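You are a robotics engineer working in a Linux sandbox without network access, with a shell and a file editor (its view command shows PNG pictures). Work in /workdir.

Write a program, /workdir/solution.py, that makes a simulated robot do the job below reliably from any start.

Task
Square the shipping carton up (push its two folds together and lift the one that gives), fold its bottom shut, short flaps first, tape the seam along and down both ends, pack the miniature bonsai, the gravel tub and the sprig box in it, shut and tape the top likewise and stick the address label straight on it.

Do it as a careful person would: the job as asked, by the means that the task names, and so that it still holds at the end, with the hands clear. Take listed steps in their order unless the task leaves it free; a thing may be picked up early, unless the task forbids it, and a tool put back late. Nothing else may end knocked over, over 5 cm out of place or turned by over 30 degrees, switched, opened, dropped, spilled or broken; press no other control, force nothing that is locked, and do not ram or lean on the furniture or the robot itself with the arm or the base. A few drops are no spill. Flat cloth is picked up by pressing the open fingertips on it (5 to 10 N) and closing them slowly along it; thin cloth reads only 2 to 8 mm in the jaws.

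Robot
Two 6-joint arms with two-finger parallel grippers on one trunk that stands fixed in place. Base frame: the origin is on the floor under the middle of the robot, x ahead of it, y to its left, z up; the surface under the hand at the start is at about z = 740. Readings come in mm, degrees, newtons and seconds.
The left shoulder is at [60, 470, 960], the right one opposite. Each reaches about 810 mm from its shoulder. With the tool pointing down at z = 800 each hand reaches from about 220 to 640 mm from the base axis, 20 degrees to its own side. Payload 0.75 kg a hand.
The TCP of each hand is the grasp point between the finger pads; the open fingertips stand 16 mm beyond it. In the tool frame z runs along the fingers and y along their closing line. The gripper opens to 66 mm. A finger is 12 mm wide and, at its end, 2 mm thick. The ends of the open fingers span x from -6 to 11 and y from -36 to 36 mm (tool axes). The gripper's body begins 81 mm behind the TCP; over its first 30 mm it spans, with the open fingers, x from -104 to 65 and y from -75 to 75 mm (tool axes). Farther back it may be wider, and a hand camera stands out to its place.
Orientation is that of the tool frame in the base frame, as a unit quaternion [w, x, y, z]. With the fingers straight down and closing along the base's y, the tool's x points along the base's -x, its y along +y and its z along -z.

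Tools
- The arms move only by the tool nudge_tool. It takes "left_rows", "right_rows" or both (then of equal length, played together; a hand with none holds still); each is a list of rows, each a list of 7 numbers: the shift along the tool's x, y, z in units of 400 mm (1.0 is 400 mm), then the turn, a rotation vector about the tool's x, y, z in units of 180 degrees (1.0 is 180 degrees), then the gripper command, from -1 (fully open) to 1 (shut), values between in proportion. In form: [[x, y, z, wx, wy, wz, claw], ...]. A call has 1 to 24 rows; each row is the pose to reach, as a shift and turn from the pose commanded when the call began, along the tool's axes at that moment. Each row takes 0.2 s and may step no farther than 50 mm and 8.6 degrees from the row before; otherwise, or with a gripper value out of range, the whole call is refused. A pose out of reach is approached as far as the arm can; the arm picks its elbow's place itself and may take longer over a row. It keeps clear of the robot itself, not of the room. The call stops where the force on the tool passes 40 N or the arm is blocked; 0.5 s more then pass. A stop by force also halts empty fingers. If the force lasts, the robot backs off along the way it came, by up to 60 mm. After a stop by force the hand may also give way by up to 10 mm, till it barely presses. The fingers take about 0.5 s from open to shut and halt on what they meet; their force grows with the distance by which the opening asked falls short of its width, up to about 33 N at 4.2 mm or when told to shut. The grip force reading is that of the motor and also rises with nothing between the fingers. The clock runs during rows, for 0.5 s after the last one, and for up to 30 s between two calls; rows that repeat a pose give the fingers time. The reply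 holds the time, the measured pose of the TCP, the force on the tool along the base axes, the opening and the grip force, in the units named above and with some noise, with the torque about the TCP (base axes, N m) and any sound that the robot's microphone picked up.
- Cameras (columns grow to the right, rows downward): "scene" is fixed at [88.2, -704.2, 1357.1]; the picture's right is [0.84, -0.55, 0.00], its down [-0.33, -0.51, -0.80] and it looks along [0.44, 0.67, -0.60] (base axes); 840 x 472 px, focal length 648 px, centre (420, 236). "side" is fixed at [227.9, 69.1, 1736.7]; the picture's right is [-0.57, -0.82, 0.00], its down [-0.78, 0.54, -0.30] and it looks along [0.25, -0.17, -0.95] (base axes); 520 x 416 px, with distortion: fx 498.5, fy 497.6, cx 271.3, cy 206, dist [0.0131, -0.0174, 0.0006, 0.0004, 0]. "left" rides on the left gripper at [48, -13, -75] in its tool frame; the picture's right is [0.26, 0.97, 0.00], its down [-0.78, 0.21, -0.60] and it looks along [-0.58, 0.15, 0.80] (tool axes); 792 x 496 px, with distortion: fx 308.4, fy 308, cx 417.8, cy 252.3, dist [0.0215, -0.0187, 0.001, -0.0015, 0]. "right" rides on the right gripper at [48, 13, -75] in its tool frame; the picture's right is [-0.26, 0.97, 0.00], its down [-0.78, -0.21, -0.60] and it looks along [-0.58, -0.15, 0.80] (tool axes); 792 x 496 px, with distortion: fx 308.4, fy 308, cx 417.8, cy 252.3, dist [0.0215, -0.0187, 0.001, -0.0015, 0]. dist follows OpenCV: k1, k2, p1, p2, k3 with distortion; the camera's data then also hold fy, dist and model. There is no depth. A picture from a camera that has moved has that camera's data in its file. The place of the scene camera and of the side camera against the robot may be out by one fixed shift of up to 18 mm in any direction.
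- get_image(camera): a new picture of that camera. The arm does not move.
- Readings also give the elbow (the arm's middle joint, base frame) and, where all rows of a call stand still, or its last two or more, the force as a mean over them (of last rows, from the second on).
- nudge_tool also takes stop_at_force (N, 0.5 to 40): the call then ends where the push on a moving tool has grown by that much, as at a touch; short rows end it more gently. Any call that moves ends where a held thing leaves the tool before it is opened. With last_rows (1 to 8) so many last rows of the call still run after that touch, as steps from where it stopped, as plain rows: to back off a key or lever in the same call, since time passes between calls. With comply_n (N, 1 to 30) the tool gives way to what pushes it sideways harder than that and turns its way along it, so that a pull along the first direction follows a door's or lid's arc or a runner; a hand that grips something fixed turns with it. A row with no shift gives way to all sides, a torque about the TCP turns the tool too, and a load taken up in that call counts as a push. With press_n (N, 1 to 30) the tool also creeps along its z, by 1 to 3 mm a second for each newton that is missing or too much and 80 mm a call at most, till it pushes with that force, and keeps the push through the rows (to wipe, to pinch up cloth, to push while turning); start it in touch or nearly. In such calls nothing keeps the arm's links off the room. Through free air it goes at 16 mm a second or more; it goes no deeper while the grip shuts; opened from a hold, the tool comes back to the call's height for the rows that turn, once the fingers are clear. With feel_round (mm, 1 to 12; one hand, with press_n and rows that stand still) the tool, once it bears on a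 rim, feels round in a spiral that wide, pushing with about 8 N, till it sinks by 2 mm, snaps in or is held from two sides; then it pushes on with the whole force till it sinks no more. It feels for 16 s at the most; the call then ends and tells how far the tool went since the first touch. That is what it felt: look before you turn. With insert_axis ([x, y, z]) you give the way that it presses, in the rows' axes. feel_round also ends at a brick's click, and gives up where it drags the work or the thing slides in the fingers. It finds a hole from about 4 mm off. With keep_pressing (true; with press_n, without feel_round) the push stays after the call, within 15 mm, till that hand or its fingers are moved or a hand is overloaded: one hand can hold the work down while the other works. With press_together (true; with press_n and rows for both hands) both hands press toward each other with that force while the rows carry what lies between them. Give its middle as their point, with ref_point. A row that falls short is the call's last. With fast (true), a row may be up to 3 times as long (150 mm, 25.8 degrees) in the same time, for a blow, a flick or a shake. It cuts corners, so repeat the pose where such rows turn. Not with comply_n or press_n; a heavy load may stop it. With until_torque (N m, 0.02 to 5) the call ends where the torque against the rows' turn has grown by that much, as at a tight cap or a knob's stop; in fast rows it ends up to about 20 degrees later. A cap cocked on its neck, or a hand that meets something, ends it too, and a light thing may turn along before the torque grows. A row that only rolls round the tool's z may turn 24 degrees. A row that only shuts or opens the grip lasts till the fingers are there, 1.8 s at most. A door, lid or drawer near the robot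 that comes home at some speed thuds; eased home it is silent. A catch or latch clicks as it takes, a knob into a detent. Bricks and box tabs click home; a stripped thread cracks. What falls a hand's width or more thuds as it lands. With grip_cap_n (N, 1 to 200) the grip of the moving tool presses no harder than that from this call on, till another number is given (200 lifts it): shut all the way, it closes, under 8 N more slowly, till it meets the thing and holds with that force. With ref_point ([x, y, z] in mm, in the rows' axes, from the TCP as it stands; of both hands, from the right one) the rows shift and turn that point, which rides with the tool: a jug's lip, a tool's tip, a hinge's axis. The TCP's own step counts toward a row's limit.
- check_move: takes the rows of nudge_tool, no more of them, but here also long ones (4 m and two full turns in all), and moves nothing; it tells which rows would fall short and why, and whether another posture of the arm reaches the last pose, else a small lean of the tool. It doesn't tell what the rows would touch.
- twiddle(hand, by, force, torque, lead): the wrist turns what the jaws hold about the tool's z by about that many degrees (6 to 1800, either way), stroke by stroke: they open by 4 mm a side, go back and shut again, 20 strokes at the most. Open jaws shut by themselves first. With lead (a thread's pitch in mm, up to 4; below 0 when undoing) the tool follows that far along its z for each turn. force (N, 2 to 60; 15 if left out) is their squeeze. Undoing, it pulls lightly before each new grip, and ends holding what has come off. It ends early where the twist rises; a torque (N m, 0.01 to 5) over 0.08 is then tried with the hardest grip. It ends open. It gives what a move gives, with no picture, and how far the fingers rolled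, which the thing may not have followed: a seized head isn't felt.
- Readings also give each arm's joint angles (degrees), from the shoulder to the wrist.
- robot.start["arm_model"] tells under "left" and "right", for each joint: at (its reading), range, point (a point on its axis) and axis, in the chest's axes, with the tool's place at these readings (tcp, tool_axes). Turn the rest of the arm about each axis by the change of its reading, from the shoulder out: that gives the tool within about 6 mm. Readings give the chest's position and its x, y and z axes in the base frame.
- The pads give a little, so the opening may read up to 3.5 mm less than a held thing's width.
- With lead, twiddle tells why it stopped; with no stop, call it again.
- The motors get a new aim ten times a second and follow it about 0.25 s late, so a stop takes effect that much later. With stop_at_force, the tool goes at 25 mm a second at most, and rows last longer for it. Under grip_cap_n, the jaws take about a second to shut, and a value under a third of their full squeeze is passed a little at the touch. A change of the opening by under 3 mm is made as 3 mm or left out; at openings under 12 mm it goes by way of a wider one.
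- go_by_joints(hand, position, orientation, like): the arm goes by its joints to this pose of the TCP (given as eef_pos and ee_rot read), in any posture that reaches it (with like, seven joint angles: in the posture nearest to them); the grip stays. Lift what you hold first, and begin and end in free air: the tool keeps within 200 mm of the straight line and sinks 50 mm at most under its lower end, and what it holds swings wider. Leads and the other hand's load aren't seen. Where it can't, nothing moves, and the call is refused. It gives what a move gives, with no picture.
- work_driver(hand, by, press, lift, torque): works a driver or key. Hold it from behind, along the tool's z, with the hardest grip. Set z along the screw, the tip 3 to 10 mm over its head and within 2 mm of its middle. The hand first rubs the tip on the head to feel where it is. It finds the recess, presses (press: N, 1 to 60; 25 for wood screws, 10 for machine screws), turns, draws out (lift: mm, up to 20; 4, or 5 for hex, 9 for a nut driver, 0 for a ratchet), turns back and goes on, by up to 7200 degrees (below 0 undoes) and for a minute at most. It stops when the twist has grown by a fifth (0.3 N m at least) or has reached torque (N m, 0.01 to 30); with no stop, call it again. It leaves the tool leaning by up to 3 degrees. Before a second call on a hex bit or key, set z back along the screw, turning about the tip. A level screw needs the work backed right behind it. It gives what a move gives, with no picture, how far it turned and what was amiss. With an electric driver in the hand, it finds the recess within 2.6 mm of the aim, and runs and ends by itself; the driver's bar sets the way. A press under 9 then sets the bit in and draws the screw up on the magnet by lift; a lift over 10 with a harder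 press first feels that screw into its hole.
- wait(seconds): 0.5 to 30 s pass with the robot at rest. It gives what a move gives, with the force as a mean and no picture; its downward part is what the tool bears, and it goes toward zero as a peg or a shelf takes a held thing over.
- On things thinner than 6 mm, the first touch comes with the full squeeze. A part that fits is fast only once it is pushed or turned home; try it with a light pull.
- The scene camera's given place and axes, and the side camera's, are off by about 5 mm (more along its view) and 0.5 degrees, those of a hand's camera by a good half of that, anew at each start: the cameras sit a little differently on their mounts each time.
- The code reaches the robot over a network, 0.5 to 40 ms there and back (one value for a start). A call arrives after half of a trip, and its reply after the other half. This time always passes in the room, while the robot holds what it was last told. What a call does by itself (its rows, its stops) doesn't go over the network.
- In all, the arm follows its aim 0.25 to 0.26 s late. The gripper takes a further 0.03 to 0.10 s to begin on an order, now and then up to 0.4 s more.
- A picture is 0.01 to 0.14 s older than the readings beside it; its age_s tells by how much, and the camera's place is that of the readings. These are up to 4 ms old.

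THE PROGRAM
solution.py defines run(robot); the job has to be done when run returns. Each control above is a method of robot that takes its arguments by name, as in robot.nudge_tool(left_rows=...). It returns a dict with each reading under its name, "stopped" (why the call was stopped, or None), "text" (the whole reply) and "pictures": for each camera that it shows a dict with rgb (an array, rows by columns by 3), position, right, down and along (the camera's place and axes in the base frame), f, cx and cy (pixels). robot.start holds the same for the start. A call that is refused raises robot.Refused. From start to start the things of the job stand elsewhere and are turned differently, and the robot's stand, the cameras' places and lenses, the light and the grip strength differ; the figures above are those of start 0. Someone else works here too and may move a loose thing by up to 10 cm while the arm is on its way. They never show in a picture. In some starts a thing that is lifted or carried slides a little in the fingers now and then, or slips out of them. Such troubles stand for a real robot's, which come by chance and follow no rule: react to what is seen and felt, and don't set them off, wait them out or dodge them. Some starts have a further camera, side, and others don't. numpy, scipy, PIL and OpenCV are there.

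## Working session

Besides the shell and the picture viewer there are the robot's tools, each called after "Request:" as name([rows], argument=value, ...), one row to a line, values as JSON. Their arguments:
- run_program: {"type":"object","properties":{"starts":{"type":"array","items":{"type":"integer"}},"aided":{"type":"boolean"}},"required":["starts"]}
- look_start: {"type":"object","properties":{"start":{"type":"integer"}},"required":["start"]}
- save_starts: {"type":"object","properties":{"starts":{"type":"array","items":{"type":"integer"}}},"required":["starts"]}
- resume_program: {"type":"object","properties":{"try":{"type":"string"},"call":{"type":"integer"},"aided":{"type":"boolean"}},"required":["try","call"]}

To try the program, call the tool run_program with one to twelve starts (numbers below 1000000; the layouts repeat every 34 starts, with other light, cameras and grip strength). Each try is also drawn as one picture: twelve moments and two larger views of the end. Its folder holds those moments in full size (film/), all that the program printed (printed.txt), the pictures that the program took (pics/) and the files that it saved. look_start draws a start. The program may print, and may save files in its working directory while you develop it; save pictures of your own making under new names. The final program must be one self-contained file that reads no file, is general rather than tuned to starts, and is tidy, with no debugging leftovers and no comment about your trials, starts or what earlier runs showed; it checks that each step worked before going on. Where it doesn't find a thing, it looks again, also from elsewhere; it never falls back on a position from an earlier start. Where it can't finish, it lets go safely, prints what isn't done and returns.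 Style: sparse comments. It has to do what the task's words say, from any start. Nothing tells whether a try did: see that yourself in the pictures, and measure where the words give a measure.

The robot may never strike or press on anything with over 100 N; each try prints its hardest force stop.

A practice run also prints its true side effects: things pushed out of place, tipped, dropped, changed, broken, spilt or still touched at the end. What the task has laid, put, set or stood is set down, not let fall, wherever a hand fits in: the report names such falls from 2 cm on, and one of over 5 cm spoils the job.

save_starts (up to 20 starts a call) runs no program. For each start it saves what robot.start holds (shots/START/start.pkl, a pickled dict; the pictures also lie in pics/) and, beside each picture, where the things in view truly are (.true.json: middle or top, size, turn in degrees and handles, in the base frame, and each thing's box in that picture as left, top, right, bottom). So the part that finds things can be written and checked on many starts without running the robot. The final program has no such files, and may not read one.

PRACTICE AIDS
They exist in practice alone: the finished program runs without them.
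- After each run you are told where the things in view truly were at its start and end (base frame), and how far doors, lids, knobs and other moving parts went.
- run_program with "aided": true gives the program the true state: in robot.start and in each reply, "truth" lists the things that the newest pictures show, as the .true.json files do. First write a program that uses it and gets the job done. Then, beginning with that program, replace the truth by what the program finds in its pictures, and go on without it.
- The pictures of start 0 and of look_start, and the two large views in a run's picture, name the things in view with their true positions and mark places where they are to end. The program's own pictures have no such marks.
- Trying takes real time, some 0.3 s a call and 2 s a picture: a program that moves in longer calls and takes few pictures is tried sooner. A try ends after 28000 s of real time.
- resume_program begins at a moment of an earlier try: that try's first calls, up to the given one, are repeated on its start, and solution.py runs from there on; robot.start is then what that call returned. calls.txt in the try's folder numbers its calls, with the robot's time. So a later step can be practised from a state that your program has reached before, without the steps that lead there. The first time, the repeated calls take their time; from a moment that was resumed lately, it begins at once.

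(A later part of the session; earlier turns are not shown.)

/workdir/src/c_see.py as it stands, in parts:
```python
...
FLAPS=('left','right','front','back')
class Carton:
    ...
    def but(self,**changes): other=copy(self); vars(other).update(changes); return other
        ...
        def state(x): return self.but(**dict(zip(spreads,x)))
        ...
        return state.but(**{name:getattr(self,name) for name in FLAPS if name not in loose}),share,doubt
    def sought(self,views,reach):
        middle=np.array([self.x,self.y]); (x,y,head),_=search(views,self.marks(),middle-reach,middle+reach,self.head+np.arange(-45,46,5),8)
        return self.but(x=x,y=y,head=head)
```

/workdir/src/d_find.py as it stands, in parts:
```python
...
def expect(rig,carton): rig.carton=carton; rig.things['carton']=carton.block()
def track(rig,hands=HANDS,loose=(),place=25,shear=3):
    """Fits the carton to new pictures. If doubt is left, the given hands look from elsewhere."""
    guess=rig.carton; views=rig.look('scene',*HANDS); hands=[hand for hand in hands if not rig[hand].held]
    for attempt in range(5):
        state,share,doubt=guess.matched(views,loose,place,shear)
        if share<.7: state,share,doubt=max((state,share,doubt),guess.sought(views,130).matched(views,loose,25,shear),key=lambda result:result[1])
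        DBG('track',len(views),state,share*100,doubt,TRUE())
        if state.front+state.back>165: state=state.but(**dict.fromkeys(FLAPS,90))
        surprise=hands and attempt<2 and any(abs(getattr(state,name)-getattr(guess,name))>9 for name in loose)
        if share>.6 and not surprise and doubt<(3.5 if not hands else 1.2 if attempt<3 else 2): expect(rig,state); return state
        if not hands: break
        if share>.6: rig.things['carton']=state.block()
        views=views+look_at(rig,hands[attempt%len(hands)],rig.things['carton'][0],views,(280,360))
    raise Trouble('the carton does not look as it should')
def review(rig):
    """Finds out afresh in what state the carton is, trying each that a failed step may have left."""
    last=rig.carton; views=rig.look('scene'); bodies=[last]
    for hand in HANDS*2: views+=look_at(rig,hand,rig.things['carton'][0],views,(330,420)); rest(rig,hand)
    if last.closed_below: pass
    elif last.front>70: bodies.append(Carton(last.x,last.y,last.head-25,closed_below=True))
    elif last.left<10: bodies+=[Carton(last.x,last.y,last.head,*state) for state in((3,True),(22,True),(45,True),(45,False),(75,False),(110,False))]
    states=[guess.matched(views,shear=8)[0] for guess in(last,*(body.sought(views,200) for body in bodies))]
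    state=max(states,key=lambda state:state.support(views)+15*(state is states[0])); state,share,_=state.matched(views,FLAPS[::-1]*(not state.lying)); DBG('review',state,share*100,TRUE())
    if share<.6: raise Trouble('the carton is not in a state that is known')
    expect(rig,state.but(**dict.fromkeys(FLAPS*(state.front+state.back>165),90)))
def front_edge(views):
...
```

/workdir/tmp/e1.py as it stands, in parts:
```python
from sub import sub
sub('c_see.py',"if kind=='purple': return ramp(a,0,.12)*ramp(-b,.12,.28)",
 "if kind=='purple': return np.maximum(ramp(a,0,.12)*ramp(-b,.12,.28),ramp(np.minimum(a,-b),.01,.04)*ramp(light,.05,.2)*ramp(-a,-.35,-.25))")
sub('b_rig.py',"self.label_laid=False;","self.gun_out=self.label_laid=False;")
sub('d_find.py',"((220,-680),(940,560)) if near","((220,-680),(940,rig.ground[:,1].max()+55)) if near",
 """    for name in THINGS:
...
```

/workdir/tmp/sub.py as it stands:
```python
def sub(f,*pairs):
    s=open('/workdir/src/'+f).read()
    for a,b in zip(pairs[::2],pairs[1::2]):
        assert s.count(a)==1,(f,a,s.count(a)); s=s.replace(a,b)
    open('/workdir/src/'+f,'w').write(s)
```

Request:
run_program(starts=[2,7,8,0,6,9,10,11], aided=true)

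```text
start 2: the program ran to its end; ended at 773 s after 562 calls; force stops 0; side effects: none; picture: runs/092_start2/film.png
truly, at the start (base frame, mm): shipping carton middle [450.0, -105.0, 742.0], turned -90.0 degrees; miniature bonsai middle [560.0, 51.0, 783.0], turned 41.0 degrees; shipping carton inside top [400.0, -105.0, 818.0], turned -90.0 degrees; gravel tub middle [445.0, 232.0, 771.0], turned -13.0 degrees; sprig box middle [323.0, 105.0, 757.0], turned -154.0 degrees; address label middle [555.0, 170.0, 815.0], turned -90.0 degrees; shipping carton left bottom flap middle [360.0, -70.0, 748.0], turned to 0.0 degrees (shut 90.0, open 0.0); shipping carton front bottom flap middle [356.0, -105.0, 742.0], turned to 0.0 degrees (shut 90.0, open 0.0); shipping carton left wall middle [450.0, -70.0, 748.0], turned to 2.0 degrees (shut 90.0, open 0.0); shipping carton back bottom flap middle [356.0, -255.0, 751.0], turned to 0.0 degrees (shut 90.0, open 0.0); shipping carton back wall middle [450.0, -255.0, 751.0], turned to 178.0 degrees (shut 90.0, open 0.0); shipping carton right bottom flap middle [360.0, -290.0, 744.0], turned to -0.0 degrees (shut 90.0, open 0.0); shipping carton left top flap middle [540.0, -70.0, 748.0], turned to 0.0 degrees (shut 90.0, open 0.0); shipping carton front top flap middle [544.0, -105.0, 742.0], turned to 0.0 degrees (shut 90.0, open 0.0); shipping carton right wall middle [450.0, -290.0, 744.0], turned to 2.0 degrees (shut 90.0, open 0.0); label feeder middle [581.0, 170.0, 777.0], turned -90.0 degrees
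truly, at the end (base frame, mm): shipping carton middle [297.0, -212.0, 871.0], turned -52.0 degrees; miniature bonsai middle [545.0, 311.0, 783.0], turned 107.0 degrees; shipping carton inside top [357.0, -164.0, 921.0], turned -52.0 degrees; gravel tub middle [446.0, 310.0, 771.0], turned -4.0 degrees; sprig box middle [324.0, 308.0, 757.0], turned -132.0 degrees; address label middle [555.0, 170.0, 815.0], turned -90.0 degrees; shipping carton right bottom flap middle [406.0, -224.0, 923.0], turned to 90.0 degrees (shut 90.0, open 0.0); shipping carton right wall middle [428.0, -255.0, 871.0], turned to 87.4 degrees (shut 90.0, open 0.0); shipping carton front bottom flap middle [327.0, -188.0, 927.0], turned to 90.3 degrees (shut 90.0, open 0.0); shipping carton back bottom flap middle [392.0, -146.0, 927.0], turned to 90.3 degrees (shut 90.0, open 0.0); shipping carton right top flap middle [428.0, -256.0, 782.0], turned to 0.1 degrees (shut 90.0, open 0.0); red tape gun middle [469.0, -505.0, 769.0], turned 10.0 degrees; shipping carton left bottom flap middle [313.0, -110.0, 923.0], turned to 90.0 degrees (shut 90.0, open 0.0); shipping carton front top flap middle [298.0, -211.0, 778.0], turned to 1.4 degrees (shut 90.0, open 0.0); shipping carton back wall middle [422.0, -123.0, 871.0], turned to 92.6 degrees (shut 90.0, open 0.0); shipping carton left wall middle [291.0, -79.0, 871.0], turned to 87.4 degrees (shut 90.0, open 0.0)
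truly, parts that move: shipping carton left bottom flap turns from 90 (shut) to 0 (open) degrees: 0 at the start, 0 to 141.1 on the way, 90 at the end; shipping carton front bottom flap turns from 90 (shut) to 0 (open) degrees: 0 at the start, -3 to 90.3 on the way, 90.3 at the end; shipping carton left wall turns from 90 (shut) to 0 (open) degrees: 2 at the start, 2 to 134.8 on the way, 87.4 at the end; shipping carton back bottom flap turns from 90 (shut) to 0 (open) degrees: 0 at the start, -5.4 to 90.3 on the way, 90.3 at the end; shipping carton back wall turns from 90 (shut) to 0 (open) degrees: 178 at the start, 45.2 to 178 on the way, 92.6 at the end; shipping carton right bottom flap turns from 90 (shut) to 0 (open) degrees: -0 at the start, -0 to 141.3 on the way, 90 at the end; shipping carton left top flap turns from 90 (shut) to 0 (open) degrees: 0 at the start, 0 to 0 on the way, 0 at the end; shipping carton front top flap turns from 90 (shut) to 0 (open) degrees: 0 at the start, -0.5 to 3.3 on the way, 1.4 at the end

start 7: the program ran to its end; ended at 786 s after 595 calls; force stops 0; side effects: none; picture: runs/092_start7/film.png
truly, at the start (base frame, mm): shipping carton middle [450.0, -55.0, 742.0], turned -90.0 degrees; miniature bonsai middle [456.0, 315.0, 783.0], turned -162.0 degrees; shipping carton inside top [400.0, -55.0, 818.0], turned -90.0 degrees; gravel tub middle [312.0, 283.0, 771.0], turned 174.0 degrees; sprig box middle [315.0, 152.0, 757.0], turned -12.0 degrees; address label middle [555.0, 220.0, 815.0], turned -90.0 degrees; shipping carton front bottom flap middle [356.0, -55.0, 742.0], turned to 0.0 degrees (shut 90.0, open 0.0); shipping carton left bottom flap middle [360.0, -20.0, 748.0], turned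 to 0.0 degrees (shut 90.0, open 0.0); shipping carton back bottom flap middle [356.0, -205.0, 751.0], turned to 0.0 degrees (shut 90.0, open 0.0); shipping carton left wall middle [450.0, -20.0, 748.0], turned to 2.0 degrees (shut 90.0, open 0.0); shipping carton back wall middle [450.0, -205.0, 751.0], turned to 178.0 degrees (shut 90.0, open 0.0); label feeder middle [581.0, 220.0, 777.0], turned -90.0 degrees; shipping carton left top flap middle [540.0, -20.0, 748.0], turned to 0.0 degrees (shut 90.0, open 0.0); shipping carton front top flap middle [544.0, -55.0, 742.0], turned to 0.0 degrees (shut 90.0, open 0.0); shipping carton back top flap middle [544.0, -205.0, 751.0], turned to 0.0 degrees (shut 90.0, open 0.0); red tape gun middle [464.0, -456.0, 769.0], turned 10.0 degrees
truly, at the end (base frame, mm): shipping carton middle [338.0, -222.0, 871.0], turned -39.0 degrees; miniature bonsai middle [456.0, 315.0, 783.0], turned -162.0 degrees; shipping carton inside top [387.0, -162.0, 921.0], turned -39.0 degrees; gravel tub middle [311.0, 305.0, 771.0], turned 178.0 degrees; sprig box middle [370.0, 406.0, 757.0], turned 28.0 degrees; address label middle [555.0, 220.0, 815.0], turned -90.0 degrees; shipping carton front bottom flap middle [362.0, -192.0, 927.0], turned to 90.2 degrees (shut 90.0, open 0.0); shipping carton right wall middle [474.0, -235.0, 871.0], turned to 88.5 degrees (shut 90.0, open 0.0); red tape gun middle [468.0, -456.0, 769.0], turned 11.0 degrees; shipping carton back bottom flap middle [414.0, -135.0, 927.0], turned to 90.3 degrees (shut 90.0, open 0.0); shipping carton front top flap middle [338.0, -221.0, 778.0], turned to 1.1 degrees (shut 90.0, open 0.0); shipping carton left bottom flap middle [331.0, -117.0, 923.0], turned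 to 90.0 degrees (shut 90.0, open 0.0); shipping carton right top flap middle [474.0, -235.0, 782.0], turned to 0.0 degrees (shut 90.0, open 0.0); shipping carton left wall middle [302.0, -92.0, 871.0], turned to 88.5 degrees (shut 90.0, open 0.0); shipping carton back wall middle [438.0, -105.0, 871.0], turned to 91.5 degrees (shut 90.0, open 0.0); label feeder middle [581.0, 220.0, 777.0], turned -90.0 degrees
truly, parts that move: shipping carton front bottom flap turns from 90 (shut) to 0 (open) degrees: 0 at the start, -3.2 to 90.3 on the way, 90.2 at the end; shipping carton left bottom flap turns from 90 (shut) to 0 (open) degrees: 0 at the start, 0 to 141.3 on the way, 90 at the end; shipping carton back bottom flap turns from 90 (shut) to 0 (open) degrees: 0 at the start, -5.9 to 90.3 on the way, 90.3 at the end; shipping carton left wall turns from 90 (shut) to 0 (open) degrees: 2 at the start, 2 to 135 on the way, 88.5 at the end; shipping carton back wall turns from 90 (shut) to 0 (open) degrees: 178 at the start, 45 to 178 on the way, 91.5 at the end; shipping carton left top flap turns from 90 (shut) to 0 (open) degrees: 0 at the start, 0 to 0 on the way, 0 at the end; shipping carton front top flap turns from 90 (shut) to 0 (open) degrees: 0 at the start, -0.1 to 2.9 on the way, 1.1 at the end; shipping carton back top flap turns from 90 (shut) to 0 (open) degrees: 0 at the start, -1.4 to 2.7 on the way, -0.5 at the end

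start 8: the program ran to its end; ended at 1161 s after 939 calls; force stops 0; side effects: none; picture: runs/092_start8/film.png
truly, at the start (base frame, mm): shipping carton middle [420.0, -168.0, 742.0], turned -91.0 degrees; miniature bonsai middle [497.0, 26.0, 783.0], turned -38.0 degrees; shipping carton inside top [371.0, -167.0, 818.0], turned -91.0 degrees; gravel tub middle [311.0, -4.0, 771.0], turned -116.0 degrees; sprig box middle [422.0, 232.0, 757.0], turned 98.0 degrees; address label middle [531.0, 196.0, 815.0], turned -62.0 degrees; shipping carton back wall middle [419.0, -317.0, 751.0], turned to 178.0 degrees (shut 90.0, open 0.0); shipping carton left wall middle [421.0, -132.0, 748.0], turned to 2.0 degrees (shut 90.0, open 0.0); shipping carton front bottom flap middle [327.0, -166.0, 742.0], turned to 0.0 degrees (shut 90.0, open 0.0); shipping carton back bottom flap middle [325.0, -316.0, 751.0], turned to 0.0 degrees (shut 90.0, open 0.0); shipping carton left bottom flap middle [331.0, -131.0, 748.0], turned to 0.0 degrees (shut 90.0, open 0.0); shipping carton front top flap middle [514.0, -169.0, 742.0], turned to 0.0 degrees (shut 90.0, open 0.0); shipping carton back top flap middle [512.0, -319.0, 751.0], turned to 0.0 degrees (shut 90.0, open 0.0); shipping carton left top flap middle [511.0, -134.0, 748.0], turned to 0.0 degrees (shut 90.0, open 0.0); medium roof middle [660.0, 835.0, 749.0], turned -90.0 degrees
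truly, at the end (base frame, mm): shipping carton middle [472.0, -112.0, 797.0], turned -49.0 degrees; miniature bonsai middle [422.0, -169.0, 786.0], turned 142.0 degrees; shipping carton inside top [413.0, -162.0, 748.0], turned -49.0 degrees; gravel tub middle [466.0, -221.0, 778.0], turned 66.0 degrees; sprig box middle [371.0, -116.0, 765.0], turned 129.0 degrees; address label middle [531.0, 196.0, 815.0], turned -62.0 degrees; shipping carton back top flap middle [379.0, -193.0, 876.0], turned to 52.2 degrees (shut 90.0, open 0.0); shipping carton right top flap middle [462.0, -218.0, 851.0], turned to 87.4 degrees (shut 90.0, open 0.0); shipping carton back wall middle [356.0, -213.0, 797.0], turned to 90.5 degrees (shut 90.0, open 0.0); shipping carton right wall middle [487.0, -247.0, 797.0], turned to 89.5 degrees (shut 90.0, open 0.0); shipping carton front top flap middle [448.0, -132.0, 876.0], turned to 53.2 degrees (shut 90.0, open 0.0); shipping carton left top flap middle [366.0, -106.0, 851.0], turned to 87.5 degrees (shut 90.0, open 0.0); shipping carton right bottom flap middle [462.0, -218.0, 745.0], turned to 89.7 degrees (shut 90.0, open 0.0); shipping carton back bottom flap middle [385.0, -188.0, 742.0], turned to 90.0 degrees (shut 90.0, open 0.0); label feeder middle [554.0, 208.0, 777.0], turned -62.0 degrees; shipping carton left wall middle [341.0, -78.0, 797.0], turned to 89.5 degrees (shut 90.0, open 0.0)
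truly, parts that move: shipping carton back wall turns from 90 (shut) to 0 (open) degrees: 178 at the start, 46.7 to 178 on the way, 90.5 at the end; shipping carton left wall turns from 90 (shut) to 0 (open) degrees: 2 at the start, 2 to 133.3 on the way, 89.5 at the end; shipping carton front bottom flap turns from 90 (shut) to 0 (open) degrees: 0 at the start, -2.6 to 90.3 on the way, 90 at the end; shipping carton back bottom flap turns from 90 (shut) to 0 (open) degrees: 0 at the start, -4.9 to 90.3 on the way, 90 at the end; shipping carton left bottom flap turns from 90 (shut) to 0 (open) degrees: 0 at the start, 0 to 141.1 on the way, 89.7 at the end; shipping carton front top flap turns from 90 (shut) to 0 (open) degrees: 0 at the start, -44.6 to 90.3 on the way, 53.2 at the end; shipping carton back top flap turns from 90 (shut) to 0 (open) degrees: 0 at the start, -45 to 90.3 on the way, 52.2 at the end; shipping carton left top flap turns from 90 (shut) to 0 (open) degrees: 0 at the start, -0.2 to 141.1 on the way, 87.5 at the end

start 0: the program ran to its end; ended at 1283 s after 1069 calls; force stops 0; side effects: none; picture: runs/092_start0/film.png
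truly, at the start (base frame, mm): shipping carton middle [378.0, -83.0, 742.0], turned -62.0 degrees; miniature bonsai middle [362.0, 198.0, 783.0], turned 145.0 degrees; shipping carton inside top [334.0, -106.0, 818.0], turned -62.0 degrees; gravel tub middle [288.0, 104.0, 771.0], turned -175.0 degrees; sprig box middle [497.0, 205.0, 757.0], turned 128.0 degrees; address label middle [607.0, 207.0, 815.0], turned -89.0 degrees; shipping carton left bottom flap middle [282.0, -94.0, 748.0], turned to 0.0 degrees (shut 90.0, open 0.0); shipping carton front bottom flap middle [294.0, -127.0, 742.0], turned to 0.0 degrees (shut 90.0, open 0.0); shipping carton left wall middle [361.0, -52.0, 748.0], turned to 2.0 degrees (shut 90.0, open 0.0); shipping carton back bottom flap middle [364.0, -260.0, 751.0], turned to 0.0 degrees (shut 90.0, open 0.0); shipping carton back wall middle [447.0, -216.0, 751.0], turned to 178.0 degrees (shut 90.0, open 0.0); shipping carton right bottom flap middle [384.0, -289.0, 744.0], turned to -0.0 degrees (shut 90.0, open 0.0); shipping carton right wall middle [464.0, -247.0, 744.0], turned to 2.0 degrees (shut 90.0, open 0.0); shipping carton left top flap middle [441.0, -11.0, 748.0], turned to 0.0 degrees (shut 90.0, open 0.0); shipping carton front top flap middle [461.0, -40.0, 742.0], turned to 0.0 degrees (shut 90.0, open 0.0); label feeder middle [633.0, 208.0, 777.0], turned -89.0 degrees
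truly, at the end (base frame, mm): shipping carton middle [425.0, -117.0, 797.0], turned -49.0 degrees; miniature bonsai middle [375.0, -175.0, 786.0], turned -55.0 degrees; gravel tub middle [420.0, -224.0, 778.0], turned 18.0 degrees; sprig box middle [327.0, -122.0, 765.0], turned 130.0 degrees; address label middle [354.0, -182.0, 856.0], turned -138.0 degrees; shipping carton right top flap middle [416.0, -224.0, 849.0], turned to 89.8 degrees (shut 90.0, open 0.0); shipping carton back top flap middle [339.0, -195.0, 853.0], turned to 89.6 degrees (shut 90.0, open 0.0); shipping carton right wall middle [442.0, -253.0, 797.0], turned to 89.5 degrees (shut 90.0, open 0.0); shipping carton back wall middle [311.0, -220.0, 797.0], turned to 90.5 degrees (shut 90.0, open 0.0); shipping carton front top flap middle [397.0, -143.0, 853.0], turned to 90.1 degrees (shut 90.0, open 0.0); shipping carton left top flap middle [319.0, -113.0, 849.0], turned to 89.8 degrees (shut 90.0, open 0.0); red tape gun middle [554.0, -474.0, 769.0], turned 11.0 degrees; shipping carton back bottom flap middle [339.0, -195.0, 742.0], turned to 90.0 degrees (shut 90.0, open 0.0); shipping carton front bottom flap middle [396.0, -143.0, 742.0], turned to 90.0 degrees (shut 90.0, open 0.0); shipping carton left wall middle [294.0, -85.0, 797.0], turned to 89.5 degrees (shut 90.0, open 0.0); shipping carton left bottom flap middle [319.0, -113.0, 745.0], turned to 89.7 degrees (shut 90.0, open 0.0)
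truly, parts that move: shipping carton left bottom flap turns from 90 (shut) to 0 (open) degrees: 0 at the start, 0 to 141 on the way, 89.7 at the end; shipping carton front bottom flap turns from 90 (shut) to 0 (open) degrees: 0 at the start, -4.1 to 90.3 on the way, 90 at the end; shipping carton left wall turns from 90 (shut) to 0 (open) degrees: 2 at the start, 2 to 134 on the way, 89.5 at the end; shipping carton back bottom flap turns from 90 (shut) to 0 (open) degrees: 0 at the start, -6.4 to 90.3 on the way, 90 at the end; shipping carton back wall turns from 90 (shut) to 0 (open) degrees: 178 at the start, 46 to 178 on the way, 90.5 at the end; shipping carton right bottom flap turns from 90 (shut) to 0 (open) degrees: -0 at the start, -3 to 141.1 on the way, 89.7 at the end; shipping carton right wall turns from 90 (shut) to 0 (open) degrees: 2 at the start, 2 to 134 on the way, 89.5 at the end; shipping carton left top flap turns from 90 (shut) to 0 (open) degrees: 0 at the start, 0 to 141.2 on the way, 89.8 at the end

start 6: the program ran to its end; ended at 1386 s after 1137 calls; force stops 0; side effects: none; picture: runs/092_start6/film.png
truly, at the start (base frame, mm): shipping carton middle [355.0, -157.0, 742.0], turned -102.0 degrees; miniature bonsai middle [377.0, 239.0, 783.0], turned -178.0 degrees; shipping carton inside top [307.0, -147.0, 818.0], turned -102.0 degrees; gravel tub middle [410.0, 136.0, 771.0], turned -123.0 degrees; sprig box middle [400.0, 27.0, 757.0], turned 110.0 degrees; address label middle [513.0, 216.0, 815.0], turned -109.0 degrees; shipping carton left wall middle [362.0, -123.0, 748.0], turned to 2.0 degrees (shut 90.0, open 0.0); shipping carton left bottom flap middle [274.0, -105.0, 748.0], turned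 to 0.0 degrees (shut 90.0, open 0.0); shipping carton front bottom flap middle [263.0, -138.0, 742.0], turned to 0.0 degrees (shut 90.0, open 0.0); shipping carton left top flap middle [450.0, -142.0, 748.0], turned to 0.0 degrees (shut 90.0, open 0.0); shipping carton front top flap middle [447.0, -177.0, 742.0], turned to 0.0 degrees (shut 90.0, open 0.0); shipping carton back wall middle [324.0, -304.0, 751.0], turned to 178.0 degrees (shut 90.0, open 0.0); shipping carton back bottom flap middle [233.0, -285.0, 751.0], turned to 0.0 degrees (shut 90.0, open 0.0); shipping carton back top flap middle [416.0, -323.0, 751.0], turned to 0.0 degrees (shut 90.0, open 0.0); shipping carton right wall middle [317.0, -339.0, 744.0], turned to 2.0 degrees (shut 90.0, open 0.0); label feeder middle [537.0, 207.0, 777.0], turned -109.0 degrees
truly, at the end (base frame, mm): shipping carton middle [430.0, -109.0, 797.0], turned -48.0 degrees; miniature bonsai middle [382.0, -167.0, 786.0], turned -40.0 degrees; shipping carton inside top [373.0, -161.0, 748.0], turned -48.0 degrees; gravel tub middle [426.0, -219.0, 778.0], turned 54.0 degrees; sprig box middle [330.0, -116.0, 765.0], turned 131.0 degrees; address label middle [358.0, -175.0, 855.0], turned -138.0 degrees; shipping carton right top flap middle [423.0, -216.0, 849.0], turned to 89.9 degrees (shut 90.0, open 0.0); shipping carton back top flap middle [345.0, -187.0, 853.0], turned to 90.2 degrees (shut 90.0, open 0.0); shipping carton back wall middle [317.0, -213.0, 797.0], turned to 90.5 degrees (shut 90.0, open 0.0); shipping carton right wall middle [448.0, -244.0, 797.0], turned to 89.5 degrees (shut 90.0, open 0.0); red tape gun middle [471.0, -507.0, 769.0], turned 19.0 degrees; shipping carton front top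 flap middle [402.0, -135.0, 853.0], turned to 90.2 degrees (shut 90.0, open 0.0); shipping carton left top flap middle [324.0, -106.0, 849.0], turned to 89.9 degrees (shut 90.0, open 0.0); shipping carton back bottom flap middle [345.0, -187.0, 742.0], turned to 90.0 degrees (shut 90.0, open 0.0); label feeder middle [537.0, 207.0, 777.0], turned -109.0 degrees; shipping carton front bottom flap middle [402.0, -135.0, 742.0], turned to 90.0 degrees (shut 90.0, open 0.0)
truly, parts that move: shipping carton left wall turns from 90 (shut) to 0 (open) degrees: 2 at the start, 2 to 133.6 on the way, 89.5 at the end; shipping carton left bottom flap turns from 90 (shut) to 0 (open) degrees: 0 at the start, 0 to 141.5 on the way, 89.7 at the end; shipping carton front bottom flap turns from 90 (shut) to 0 (open) degrees: 0 at the start, -4.8 to 90.3 on the way, 90 at the end; shipping carton left top flap turns from 90 (shut) to 0 (open) degrees: 0 at the start, 0 to 141.1 on the way, 89.9 at the end; shipping carton front top flap turns from 90 (shut) to 0 (open) degrees: 0 at the start, -44.4 to 90.3 on the way, 90.2 at the end; shipping carton back wall turns from 90 (shut) to 0 (open) degrees: 178 at the start, 46.4 to 178 on the way, 90.5 at the end; shipping carton back bottom flap turns from 90 (shut) to 0 (open) degrees: 0 at the start, -5.1 to 90.3 on the way, 90 at the end; shipping carton back top flap turns from 90 (shut) to 0 (open) degrees: 0 at the start, -44.9 to 90.3 on the way, 90.2 at the end

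start 9: the program ran to its end; ended at 1268 s after 1088 calls; force stops 0; side effects: none; picture: runs/092_start9/film.png
truly, at the start (base frame, mm): shipping carton middle [361.0, -144.0, 742.0], turned -88.0 degrees; miniature bonsai middle [442.0, 59.0, 783.0], turned 154.0 degrees; shipping carton inside top [311.0, -145.0, 818.0], turned -88.0 degrees; gravel tub middle [336.0, 252.0, 771.0], turned -30.0 degrees; sprig box middle [340.0, 126.0, 757.0], turned -158.0 degrees; address label middle [506.0, 202.0, 815.0], turned -100.0 degrees; label feeder middle [531.0, 197.0, 777.0], turned -100.0 degrees; shipping carton left wall middle [360.0, -109.0, 748.0], turned to 2.0 degrees (shut 90.0, open 0.0); shipping carton left bottom flap middle [270.0, -112.0, 748.0], turned to 0.0 degrees (shut 90.0, open 0.0); shipping carton left top flap middle [450.0, -105.0, 748.0], turned to 0.0 degrees (shut 90.0, open 0.0); shipping carton front bottom flap middle [267.0, -147.0, 742.0], turned to 0.0 degrees (shut 90.0, open 0.0); shipping carton back bottom flap middle [273.0, -297.0, 751.0], turned to 0.0 degrees (shut 90.0, open 0.0); shipping carton back wall middle [366.0, -293.0, 751.0], turned to 178.0 degrees (shut 90.0, open 0.0); shipping carton front top flap middle [455.0, -140.0, 742.0], turned to 0.0 degrees (shut 90.0, open 0.0); shipping carton right bottom flap middle [278.0, -332.0, 744.0], turned to -0.0 degrees (shut 90.0, open 0.0); shipping carton right wall middle [368.0, -329.0, 744.0], turned to 2.0 degrees (shut 90.0, open 0.0)
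truly, at the end (base frame, mm): miniature bonsai middle [381.0, -165.0, 786.0], turned 13.0 degrees; shipping carton inside top [375.0, -158.0, 748.0], turned -48.0 degrees; gravel tub middle [432.0, -217.0, 778.0], turned 129.0 degrees; sprig box middle [330.0, -114.0, 765.0], turned -50.0 degrees; address label middle [357.0, -172.0, 855.0], turned -138.0 degrees; shipping carton right top flap middle [424.0, -214.0, 849.0], turned to 90.0 degrees (shut 90.0, open 0.0); shipping carton back top flap middle [347.0, -185.0, 853.0], turned to 90.3 degrees (shut 90.0, open 0.0); shipping carton back wall middle [319.0, -211.0, 797.0], turned to 90.6 degrees (shut 90.0, open 0.0); shipping carton right wall middle [450.0, -242.0, 797.0], turned to 89.4 degrees (shut 90.0, open 0.0); red tape gun middle [512.0, -501.0, 769.0], turned 7.0 degrees; shipping carton front top flap middle [404.0, -132.0, 853.0], turned to 90.2 degrees (shut 90.0, open 0.0); shipping carton left top flap middle [326.0, -104.0, 849.0], turned to 90.0 degrees (shut 90.0, open 0.0); shipping carton back bottom flap middle [347.0, -185.0, 742.0], turned to 90.0 degrees (shut 90.0, open 0.0); label feeder middle [531.0, 197.0, 777.0], turned -100.0 degrees; shipping carton front bottom flap middle [404.0, -132.0, 742.0], turned to 90.0 degrees (shut 90.0, open 0.0); shipping carton left wall middle [300.0, -76.0, 797.0], turned to 89.4 degrees (shut 90.0, open 0.0)
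truly, parts that move: shipping carton left wall turns from 90 (shut) to 0 (open) degrees: 2 at the start, 2 to 132.9 on the way, 89.4 at the end; shipping carton left bottom flap turns from 90 (shut) to 0 (open) degrees: 0 at the start, 0 to 140.7 on the way, 89.7 at the end; shipping carton left top flap turns from 90 (shut) to 0 (open) degrees: 0 at the start, 0 to 140.9 on the way, 90 at the end; shipping carton front bottom flap turns from 90 (shut) to 0 (open) degrees: 0 at the start, -4.2 to 90.3 on the way, 90 at the end; shipping carton back bottom flap turns from 90 (shut) to 0 (open) degrees: 0 at the start, -5 to 90.3 on the way, 90 at the end; shipping carton back wall turns from 90 (shut) to 0 (open) degrees: 178 at the start, 47.1 to 178 on the way, 90.6 at the end; shipping carton front top flap turns from 90 (shut) to 0 (open) degrees: 0 at the start, -44.1 to 90.3 on the way, 90.2 at the end; shipping carton right bottom flap turns from 90 (shut) to 0 (open) degrees: -0 at the start, -2.7 to 141.1 on the way, 89.7 at the end

start 10: the program ran to its end; ended at 428 s after 273 calls; force stops 0; side effects: none; picture: runs/092_start10/film.png
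truly, at the start (base frame, mm): shipping carton middle [461.0, -112.0, 742.0], turned -60.0 degrees; miniature bonsai middle [484.0, 85.0, 783.0], turned 89.0 degrees; shipping carton inside top [418.0, -136.0, 818.0], turned -60.0 degrees; gravel tub middle [493.0, 175.0, 771.0], turned 119.0 degrees; sprig box middle [387.0, 175.0, 757.0], turned -105.0 degrees; address label middle [647.0, 114.0, 815.0], turned -65.0 degrees; shipping carton left wall middle [444.0, -81.0, 748.0], turned to 2.0 degrees (shut 90.0, open 0.0); shipping carton left bottom flap middle [366.0, -126.0, 748.0], turned to 0.0 degrees (shut 90.0, open 0.0); shipping carton front bottom flap middle [380.0, -158.0, 742.0], turned to 0.0 degrees (shut 90.0, open 0.0); shipping carton left top flap middle [522.0, -37.0, 748.0], turned to 0.0 degrees (shut 90.0, open 0.0); shipping carton back bottom flap middle [454.0, -288.0, 751.0], turned to 0.0 degrees (shut 90.0, open 0.0); shipping carton front top flap middle [543.0, -65.0, 742.0], turned to 0.0 degrees (shut 90.0, open 0.0); label feeder middle [670.0, 125.0, 777.0], turned -65.0 degrees; shipping carton right bottom flap middle [474.0, -317.0, 744.0], turned to -0.0 degrees (shut 90.0, open 0.0); shipping carton back wall middle [535.0, -242.0, 751.0], turned to 178.0 degrees (shut 90.0, open 0.0); shipping carton right wall middle [553.0, -273.0, 744.0], turned to 2.0 degrees (shut 90.0, open 0.0)
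truly, at the end (base frame, mm): shipping carton middle [357.0, 216.0, 770.0], turned 32.0 degrees; miniature bonsai middle [557.0, 242.0, 783.0], turned 108.0 degrees; shipping carton inside top [361.0, 165.0, 846.0], turned 32.0 degrees; gravel tub middle [494.0, 311.0, 771.0], turned 133.0 degrees; sprig box middle [386.0, 311.0, 757.0], turned -89.0 degrees; address label middle [647.0, 114.0, 815.0], turned -65.0 degrees; shipping carton back top flap middle [428.0, 371.0, 818.0], turned to -0.6 degrees (shut 90.0, open 0.0); shipping carton back wall middle [476.0, 290.0, 822.0], turned to 178.0 degrees (shut 90.0, open 0.0); shipping carton front top flap middle [309.0, 296.0, 765.0], turned to 0.3 degrees (shut 90.0, open 0.0); shipping carton left top flap middle [280.0, 275.0, 761.0], turned to 0.1 degrees (shut 90.0, open 0.0); shipping carton left wall middle [326.0, 198.0, 766.0], turned to 2.0 degrees (shut 90.0, open 0.0); shipping carton back bottom flap middle [524.0, 210.0, 827.0], turned to -0.5 degrees (shut 90.0, open 0.0); shipping carton right bottom flap middle [552.0, 232.0, 831.0], turned to 0.8 degrees (shut 90.0, open 0.0); red tape gun middle [539.0, -494.0, 769.0], turned 6.0 degrees; shipping carton front bottom flap middle [405.0, 136.0, 774.0], turned to -1.1 degrees (shut 90.0, open 0.0); shipping carton left bottom flap middle [372.0, 121.0, 770.0], turned to 0.2 degrees (shut 90.0, open 0.0)
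truly, parts that move: shipping carton left wall turns from 90 (shut) to 0 (open) degrees: 2 at the start, 2 to 7.4 on the way, 2 at the end; shipping carton left bottom flap turns from 90 (shut) to 0 (open) degrees: 0 at the start, -8.9 to 8.2 on the way, 0.2 at the end; shipping carton front bottom flap turns from 90 (shut) to 0 (open) degrees: 0 at the start, -8.1 to 0.3 on the way, -1.1 at the end; shipping carton left top flap turns from 90 (shut) to 0 (open) degrees: 0 at the start, -2.7 to 0.1 on the way, 0.1 at the end; shipping carton back bottom flap turns from 90 (shut) to 0 (open) degrees: 0 at the start, -7.5 to 0 on the way, -0.5 at the end; shipping carton front top flap turns from 90 (shut) to 0 (open) degrees: 0 at the start, 0 to 2.7 on the way, 0.3 at the end; shipping carton right bottom flap turns from 90 (shut) to 0 (open) degrees: -0 at the start, -0 to 7.4 on the way, 0.8 at the end; shipping carton back wall turns from 90 (shut) to 0 (open) degrees: 178 at the start, 172.6 to 178 on the way, 178 at the end

start 11: the program ran to its end; ended at 1072 s after 804 calls; force stops 0; side effects: miniature bonsai was let fall 4 cm into its place; picture: runs/092_start11/film.png
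truly, at the start (base frame, mm): shipping carton middle [500.0, -5.0, 742.0], turned -90.0 degrees; miniature bonsai middle [369.0, 172.0, 783.0], turned -42.0 degrees; shipping carton inside top [450.0, -5.0, 818.0], turned -90.0 degrees; gravel tub middle [516.0, 314.0, 771.0], turned -155.0 degrees; sprig box middle [372.0, 273.0, 757.0], turned 162.0 degrees; address label middle [605.0, 270.0, 815.0], turned -90.0 degrees; shipping carton front bottom flap middle [406.0, -5.0, 742.0], turned to 0.0 degrees (shut 90.0, open 0.0); shipping carton left bottom flap middle [410.0, 30.0, 748.0], turned to 0.0 degrees (shut 90.0, open 0.0); label feeder middle [631.0, 270.0, 777.0], turned -90.0 degrees; shipping carton back bottom flap middle [406.0, -155.0, 751.0], turned to 0.0 degrees (shut 90.0, open 0.0); shipping carton right bottom flap middle [410.0, -190.0, 744.0], turned to -0.0 degrees (shut 90.0, open 0.0); shipping carton left wall middle [500.0, 30.0, 748.0], turned to 2.0 degrees (shut 90.0, open 0.0); shipping carton back wall middle [500.0, -155.0, 751.0], turned to 178.0 degrees (shut 90.0, open 0.0); shipping carton right wall middle [500.0, -190.0, 744.0], turned to 2.0 degrees (shut 90.0, open 0.0); shipping carton left top flap middle [590.0, 30.0, 748.0], turned to 0.0 degrees (shut 90.0, open 0.0); shipping carton front top flap middle [594.0, -5.0, 742.0], turned to 0.0 degrees (shut 90.0, open 0.0)
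truly, at the end (base frame, mm): shipping carton middle [450.0, 44.0, 797.0], turned -80.0 degrees; miniature bonsai middle [407.0, 419.0, 783.0], turned -6.0 degrees; shipping carton inside top [374.0, 31.0, 748.0], turned -80.0 degrees; gravel tub middle [392.0, -51.0, 778.0], turned -175.0 degrees; sprig box middle [364.0, 89.0, 765.0], turned 100.0 degrees; address label middle [605.0, 270.0, 815.0], turned -90.0 degrees; shipping carton left top flap middle [355.0, 138.0, 887.0], turned to 0.0 degrees (shut 90.0, open 0.0); red tape gun middle [517.0, -405.0, 769.0], turned 11.0 degrees; shipping carton left wall middle [355.0, 138.0, 797.0], turned to 87.4 degrees (shut 90.0, open 0.0); shipping carton right top flap middle [394.0, -82.0, 887.0], turned to -0.5 degrees (shut 90.0, open 0.0); shipping carton right wall middle [393.0, -82.0, 797.0], turned to 87.4 degrees (shut 90.0, open 0.0); shipping carton front top flap middle [463.0, 47.0, 889.0], turned to -20.2 degrees (shut 90.0, open 0.0); label feeder middle [631.0, 270.0, 777.0], turned -90.0 degrees; shipping carton left bottom flap middle [364.0, 101.0, 746.0], turned to 89.9 degrees (shut 90.0, open 0.0); shipping carton back top flap middle [286.0, 10.0, 889.0], turned to -20.5 degrees (shut 90.0, open 0.0)
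truly, parts that move: shipping carton front bottom flap turns from 90 (shut) to 0 (open) degrees: 0 at the start, -5.2 to 90.3 on the way, 90.2 at the end; shipping carton left bottom flap turns from 90 (shut) to 0 (open) degrees: 0 at the start, -0.1 to 141.3 on the way, 89.9 at the end; shipping carton back bottom flap turns from 90 (shut) to 0 (open) degrees: 0 at the start, -7.2 to 90.3 on the way, 90.2 at the end; shipping carton right bottom flap turns from 90 (shut) to 0 (open) degrees: -0 at the start, -0 to 140.8 on the way, 89.9 at the end; shipping carton left wall turns from 90 (shut) to 0 (open) degrees: 2 at the start, 2 to 135 on the way, 87.4 at the end; shipping carton back wall turns from 90 (shut) to 0 (open) degrees: 178 at the start, 45 to 178 on the way, 92.6 at the end; shipping carton right wall turns from 90 (shut) to 0 (open) degrees: 2 at the start, 2 to 135 on the way, 87.4 at the end; shipping carton left top flap turns from 90 (shut) to 0 (open) degrees: 0 at the start, 0 to 0 on the way, 0 at the end
```

```bash
cd /workdir; for s in 2 7 8 0 6 9 10 11; do echo "#### $s"; ./out 092_start$s 'Trouble|^[a-z_]+:[0-9]|review|Not done|packed, t|label -?[0-9]|not found' 200 | head -14; done
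```

```text
#### 2
# runs/092_start2
Trouble in the step "tape the bottom": the right hand cannot reach [ 208.   53. 1079.]
tape:1295 lay_tape:1137 tape_last_end:1128 land:1106 through:1099 play:185 commands:161
491 review <365,-166,-52.2 s87.4 90,90,75,85> 96 |T 360,-168 y-52 t90 kb90 fb90 ft1 lb90 lw87 rb90
Trouble in the step "tape the bottom": can't multiply sequence by non-int of type 'numpy.bool'
recover:1318 review:624
512 review <365,-166,-52.2 s87.4 90,82,75,90> 93 |T 360,-168 y-52 t90 kb90 fb90 ft1 lb90 lw87 rb90
Trouble in the step "tape the bottom": can't multiply sequence by non-int of type 'numpy.bool'
recover:1318 review:624
533 review <365,-166,-52.2 s87.3 90,82,71,95> 93 |T 360,-168 y-52 t90 kb90 fb90 ft1 lb90 lw87 rb90
Trouble in the step "tape the bottom": can't multiply sequence by non-int of type 'numpy.bool'
recover:1318 review:624
554 review <365,-166,-52.3 s87.4 90,82,75,90> 93 |T 360,-168 y-52 t90 kb90 fb90 ft1 lb90 lw87 rb90
Trouble in the step "tape the bottom": can't multiply sequence by non-int of type 'numpy.bool'
#### 7
# runs/092_start7
Trouble in the step "tape the bottom": the tape did not take
tape:1295 lay_tape:1137
524 review <392,-157,-39.2 s88.5 90,90,89,95> 87 |T 388,-164 y-39 t90 kb90 fb90 ft1 lb90 lw88 rb90
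Trouble in the step "tape the bottom": can't multiply sequence by non-int of type 'numpy.bool'
recover:1318 review:624
545 review <392,-157,-39.2 s88.4 90,90,89,95> 87 |T 388,-164 y-39 t90 kb90 fb90 ft1 lb90 lw88 rb90
Trouble in the step "tape the bottom": can't multiply sequence by non-int of type 'numpy.bool'
recover:1318 review:624
566 review <392,-158,-39.1 s88.6 90,90,85,90> 89 |T 388,-164 y-39 t90 kb90 fb90 ft1 lb90 lw88 rb90
Trouble in the step "tape the bottom": can't multiply sequence by non-int of type 'numpy.bool'
recover:1318 review:624
587 review <392,-157,-39.2 s88.5 90,90,88,95> 88 |T 388,-164 y-39 t90 kb90 fb90 ft1 lb90 lw88 rb90
Trouble in the step "tape the bottom": can't multiply sequence by non-int of type 'numpy.bool'
#### 8
# runs/092_start8
Trouble in the step "tape the top": stopped in row 8 (right hand): the held thing left the tool; the commanded pose is now the measured one
tape:1295 take_gun:1064 move:214 play:208
868 review <420,-162,-49.3 s90.2B 90,90,52,53> 96 |T 414,-162 y-49 t90 kt52 ft53 lt88 lw90 rt87
Trouble in the step "tape the top": can't multiply sequence by non-int of type 'numpy.bool'
recover:1318 review:624
889 review <420,-162,-49.3 s90.2B 90,90,52,53> 96 |T 414,-162 y-49 t90 kt52 ft53 lt88 lw90 rt87
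Trouble in the step "tape the top": can't multiply sequence by non-int of type 'numpy.bool'
recover:1318 review:624
910 review <420,-162,-49.2 s90.2B 90,90,52,53> 94 |T 414,-162 y-49 t90 kt52 ft53 lt88 lw90 rt87
Trouble in the step "tape the top": can't multiply sequence by non-int of type 'numpy.bool'
recover:1318 review:624
931 review <420,-162,-49.3 s90.2B 90,90,52,53> 95 |T 414,-162 y-49 t90 kt52 ft53 lt88 lw90 rt87
Trouble in the step "tape the top": can't multiply sequence by non-int of type 'numpy.bool'
#### 0
# runs/092_start0
1066 label -0.3 -18.2 0.4 100 |uvz 1,-19.4,59 y1 t0
The carton is packed, taped and labelled.
#### 6
# runs/092_start6
Trouble in the step "find the things": right hand out of reach, approached as far as the arm can: row 18 (row 18: the arm would meet the robot's body; short by 3.0 mm and 7.0 degrees)
survey:656 look_from:584 travel:287 play:208
1134 label 0 -19.9 0 100 |uvz 0,-21,58 y0 t0
The carton is packed, taped and labelled.
#### 9
# runs/092_start9
1085 label -2.9 -22 -0.2 100 |uvz -2.7,-22,58 y0 t0
The carton is packed, taped and labelled.
#### 10
# runs/092_start10
Trouble in the step "open the carton": the carton does not look as it should
open_tube:1011 pry:991 track:613
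202 review <319,132,-149.7 s109.6 0,0,0,0> 24 |T 416,253 y32 t17 lw2
Trouble in the step "open the carton": the carton is not in a state that is known
recover:1318 review:623
223 review <301,94,-144.5 s43.3 0,0,0,0> 0 |T 416,253 y32 t17 fb-1 lw2
Trouble in the step "open the carton": the carton is not in a state that is known
recover:1318 review:623
244 review <298,91,-144.5 s42.2 0,0,0,0> 0 |T 416,253 y32 t17 fb-1 lw2
Trouble in the step "open the carton": the carton is not in a state that is known
recover:1318 review:623
265 review <332,114,-150.5 s41.2 -0.1,0,0,0> 21 |T 416,253 y32 t17 fb-1 lw2
Trouble in the step "open the carton": the carton is not in a state that is known
#### 11
# runs/092_start11
Trouble in the step "open the carton": the right hand cannot reach [ 413. -290.  832.]
open_tube:1012 push_folds:994 approach:715 go:710 travel:277
177 review <507,-21,-109.2 s6.1L 0,0,0,0> 99 |T 506,-17 y-109 t0 
Trouble in the step "pack the items": stopped in row 6 (left hand): the held thing left the tool; the commanded pose is now the measured one
pack_all:1235 pack:1227 move:214 play:208
733 review <376,26,-80.7 s92.4B 0.7,-0.4,-21,-19.7> 94 |T 450,44 y-80 t90 kt-20 ft-20 lw87
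Trouble in the step "pack the items": can't multiply sequence by non-int of type 'numpy.bool'
recover:1318 review:624
754 review <375,26,-80.6 s92.4B 0.4,-0.2,-20,-19.8> 94 |T 450,44 y-80 t90 kt-20 ft-20 lw87
Trouble in the step "pack the items": can't multiply sequence by non-int of type 'numpy.bool'
recover:1318 review:624
775 review <375,26,-80.7 s92.4B 0.7,-0.4,-21,-19.7> 95 |T 450,44 y-80 t90 kt-20 ft-20 lw87
Trouble in the step "pack the items": can't multiply sequence by non-int of type 'numpy.bool'
```

```bash
cd /workdir && cd tmp && python3 - <<'E'
from sub import sub
sub('d_find.py',"    expect(rig,state.but(**dict.fromkeys(FLAPS*(state.front+state.back>165),90)))","    expect(rig,state.settled())",
 "        if state.front+state.back>165: state=state.but(**dict.fromkeys(FLAPS,90))\n","        state=state.settled()\n")
sub('c_see.py',"    def sought(self","    def settled(self): return self.but(**dict.fromkeys(FLAPS,90)) if self.front+self.back>155 else self\n    def sought(self")
E
cd ..; ./out 092_start10 '' 170 | sed -n '5,40p'; python3 tmp/v.py 092_start10 120 200; ./out 092_start11 '' 170 | sed -n '/== 2/,/== 3/p'
```

```text
== 1 make room for the carton #56
60 take sprig box 383,174,74 |T 387,175,757 y-105 t0 180,0,24,0
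65 opening 49
71 parked sprig box 380,310,90 20
74 take gravel tub 488,173,0 |T 493,175,771 y119 t0 300,0,45,0
78 opening 50
84 parked gravel tub 490,310,14.4 20
88 take bonsai 479,83,0 |T 484,85,783 y89 t0 320,0,28,0
95 opening 52
101 parked bonsai 550,240,17.6 20
== 2 open the carton #101
101 station <385,15,-85.0 s48.0 0,0,0,0> 30 70,10,10,10,10,10,10,10,10
101 station <510,-95,-85.0 s2.0L 0,0,0,0> 10.7 9.6,10,10,10,10
105 track 3 <457,-113,-60.4 s2.1L 0,0,0,0> 98 0.6 |T lw2
105 shove right 90,32,-25 80,0 <518,-94,-85.0 s2.1L 0,0,0,0>
114 track 3 <513,-88,-83.7 s2.0L 0,0,0,0> 97 0.5 |T 517,-87 y-83 t0 lw2
114 station <495,-80,-80.0 s2.0L 0,0,0,0> 15.9 10,8.8,10,10,10
119 track 3 <512,-88,-83.3 s1.4L 0,0,0,0> 99 0.8 |T 517,-87 y-83 t0 
119 shove right 180,10.7,3.7 80,0 <506,-78,-79.7 s1.4L 0,0,0,0>
131 track 3 <511,-85,-83.0 s1.1L 0,0,0,0> 99 0.7 |T 516,-84 y-83 t0 
131 station <510,-95,-85.0 s1.1L 0,0,0,0> 10.7 9.6,10,10,10,10
136 track 3 <511,-85,-83.1 s1.6L 0,0,0,0> 98 0.4 |T 516,-84 y-83 t0 lw2
136 shove left 0,10.1,-1 65,0 <513,-95,-84.1 s1.6L 0,0,0,0>
142 track 3 <513,-91,-83.2 s1.5L 0,0,0,0> 98 0.4 |T 518,-89 y-83 t0 lw2
142 station <513,-91,-83.2 s1.5L 0,0,0,0> 3.4 10,8.5,10,9.7,10
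149 track 3 <514,-93,-83.2 s1.5L 0,0,0,0> 98 0.6 |T 518,-89 y-83 t0 lw2
155 floor left=-1 right=-3.2 l:1.1,-2,6.1 r:0.1,-0.4,3.9
157 in l:-1.1,-1.4,5
158 pin l:1.4,-3.2,12.6
160 under r:3.4,-7.3,2.5
162 lifted l:5.2,-5.3,23 r:3.5,-16.5,-6.2 |T 521,-89 y-83 t6 kb-7 fb-8 lb8 lw2 rb7
171 track 3 <504,-75,-87.4 s1.0L 0,0,0,0> 33 1.3 |T kb-1 lw4 rb1
173 track 4 <503,-77,-87.6 s1.8L 0,0,0,0> 32 0.8 |T kb-1 lw4
175 track 5 <503,-77,-87.6 s1.8L 0,0,0,0> 26 0.8 |T kb-1 lw4
177 track 6 <502,-80,-87.7 s2.8L 0,0,0,0> 22 0.8 |T kb-1 lw4
179 track 7 <502,-78,-87.5 s2.1L 0,0,0,0> 23 0.7 |T kb-1 lw4
129s 130l 131r 134s 135l 136r 140s 141l 142r 147s 148l 149r 162s 169s 170l 171r 173r 175r 177r 179r 181r 190s 192l 195r 198l
== 2 open the carton #88
88 station <385,15,-85.0 s48.0 0,0,0,0> 22 81,10,10,10,10,10,10,10,10
88 station <495,-35,-105.0 s2.0L 0,0,0,0> 8.9 9.3,5.2,10,10,10
92 track 3 <501,-9,-90.3 s1.8L 0,0,0,0> 100 0.5 |T 500,-5 y-90 t0 lw2
92 shove left 0,28,0 80,0 <501,-36,-90.3 s1.8L 0,0,0,0>
98 track 3 <501,-35,-90.7 s2.0L 0,0,0,0> 100 0.5 |T 501,-31 y-90 t0 lw2
98 station <495,-35,-105.0 s2.0L 0,0,0,0> 8.9 9.3,5.2,10,10,10
103 track 3 <501,-35,-90.8 s1.9L 0,0,0,0> 99 0.4 |T 501,-31 y-90 t0 lw2
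103 shove right 270,25,-14.3 110,0 <495,-34,-105.1 s1.9L 0,0,0,0>
112 track 3 <492,-28,-106.3 s2.0L 0,0,0,0> 98 0.4 |T 492,-25 y-106 t0 lw2
112 station <492,-28,-106.3 s2.0L 0,0,0,0> 15.7 9.3,10,10,10,3.9
123 track 3 <493,-28,-106.1 s1.6L 0,0,0,0> 98 0.4 |T 492,-25 y-106 t0 lw2
129 floor left=0.3 right=-1.4 l:1.7,-3.4,7.3 r:0.7,-1,5.7
135 in l:-1.1,-2.1,2.1
136 pin l:1.3,-3.8,5.5
138 under r:7.5,-7.9,2.5
140 lifted l:3,-5.4,7.3 r:1.1,-3.4,-2.5 |T 504,-20 y-109 t1 fb-2 lw19 rb2
149 track 3 <507,-20,-109.1 s6.0L 0,0,0,0> 94 0.5 |T 506,-17 y-109 t0 lw6 rb1
Trouble in the step "open the carton": the right hand cannot reach [ 413. -290.  832.]
open_tube:1012 push_folds:994 approach:715 go:710 travel:277
177 review <507,-21,-109.2 s6.1L 0,0,0,0> 99 |T 506,-17 y-109 t0 
177 station <385,15,-85.0 s48.0 0,0,0,0> 22 81,10,10,10,10,10,10,10,10
177 station <495,-35,-105.0 s6.1L 0,0,0,0> 9.5 9.3,5.2,10,10,10
181 track 3 <506,-21,-109.2 s6.1L 0,0,0,0> 94 0.5 |T 506,-17 y-109 t0 lw6 rb1
181 shove left 0,16.9,4.2 80,0 <496,-35,-105.1 s6.1L 0,0,0,0>
191 track 3 <497,-32,-104.5 s5.0L 0,0,0,0> 92 0.5 |T 496,-28 y-104 t0 lw5 rb1
191 station <497,-32,-104.5 s5.0L 0,0,0,0> 12.4 2.3,9.3,10,10,10
201 track 3 <497,-31,-104.4 s5.1L 0,0,0,0> 93 0.5 |T 496,-28 y-104 t0 lw5 rb1
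208 7 l:2.5,0.8,-0.4 r:1.9,-0.9,1.7 |T 497,-27 y-104 t0 lw6 rb1
210 10 l:1.6,1.2,-0.4 r:3.1,-1.6,0.4 |T 497,-27 y-104 t0 lw8 rb1
212 15 l:1.9,1.2,-0.2 r:4.3,-2.3,0.6 |T 497,-27 y-104 t0 lw13 rb1
214 25 l:2.5,1.5,0 r:4.9,-3.7,0.8 |T 497,-27 y-103 t0 lw23 rb1
216 45 l:2.6,1.9,-0.1 r:6.2,-5.6,4.1 |T 498,-26 y-103 t0 lw43 rb1
218 70 l:2.5,2.7,-0.2 r:6.6,-1.8,10.5 |T 498,-26 y-103 t0 lw69 rb1
220 98 l:3.7,3.5,0 r:5.6,-4.7,7.3 |T 498,-35 y-102 t1 lw101 rb1
226 track 3 <498,-29,-104.1 s48.8L 0,0,0,0> 97 0.7 |T 498,-28 y-104 t0 lw49 rb1
== 3 stand it up #226
```

```bash
cd /workdir && python3 tmp/v.py 092_start10 3 560 147 148 149 162 169 170 171 173 190
```

```text
(no output)
```

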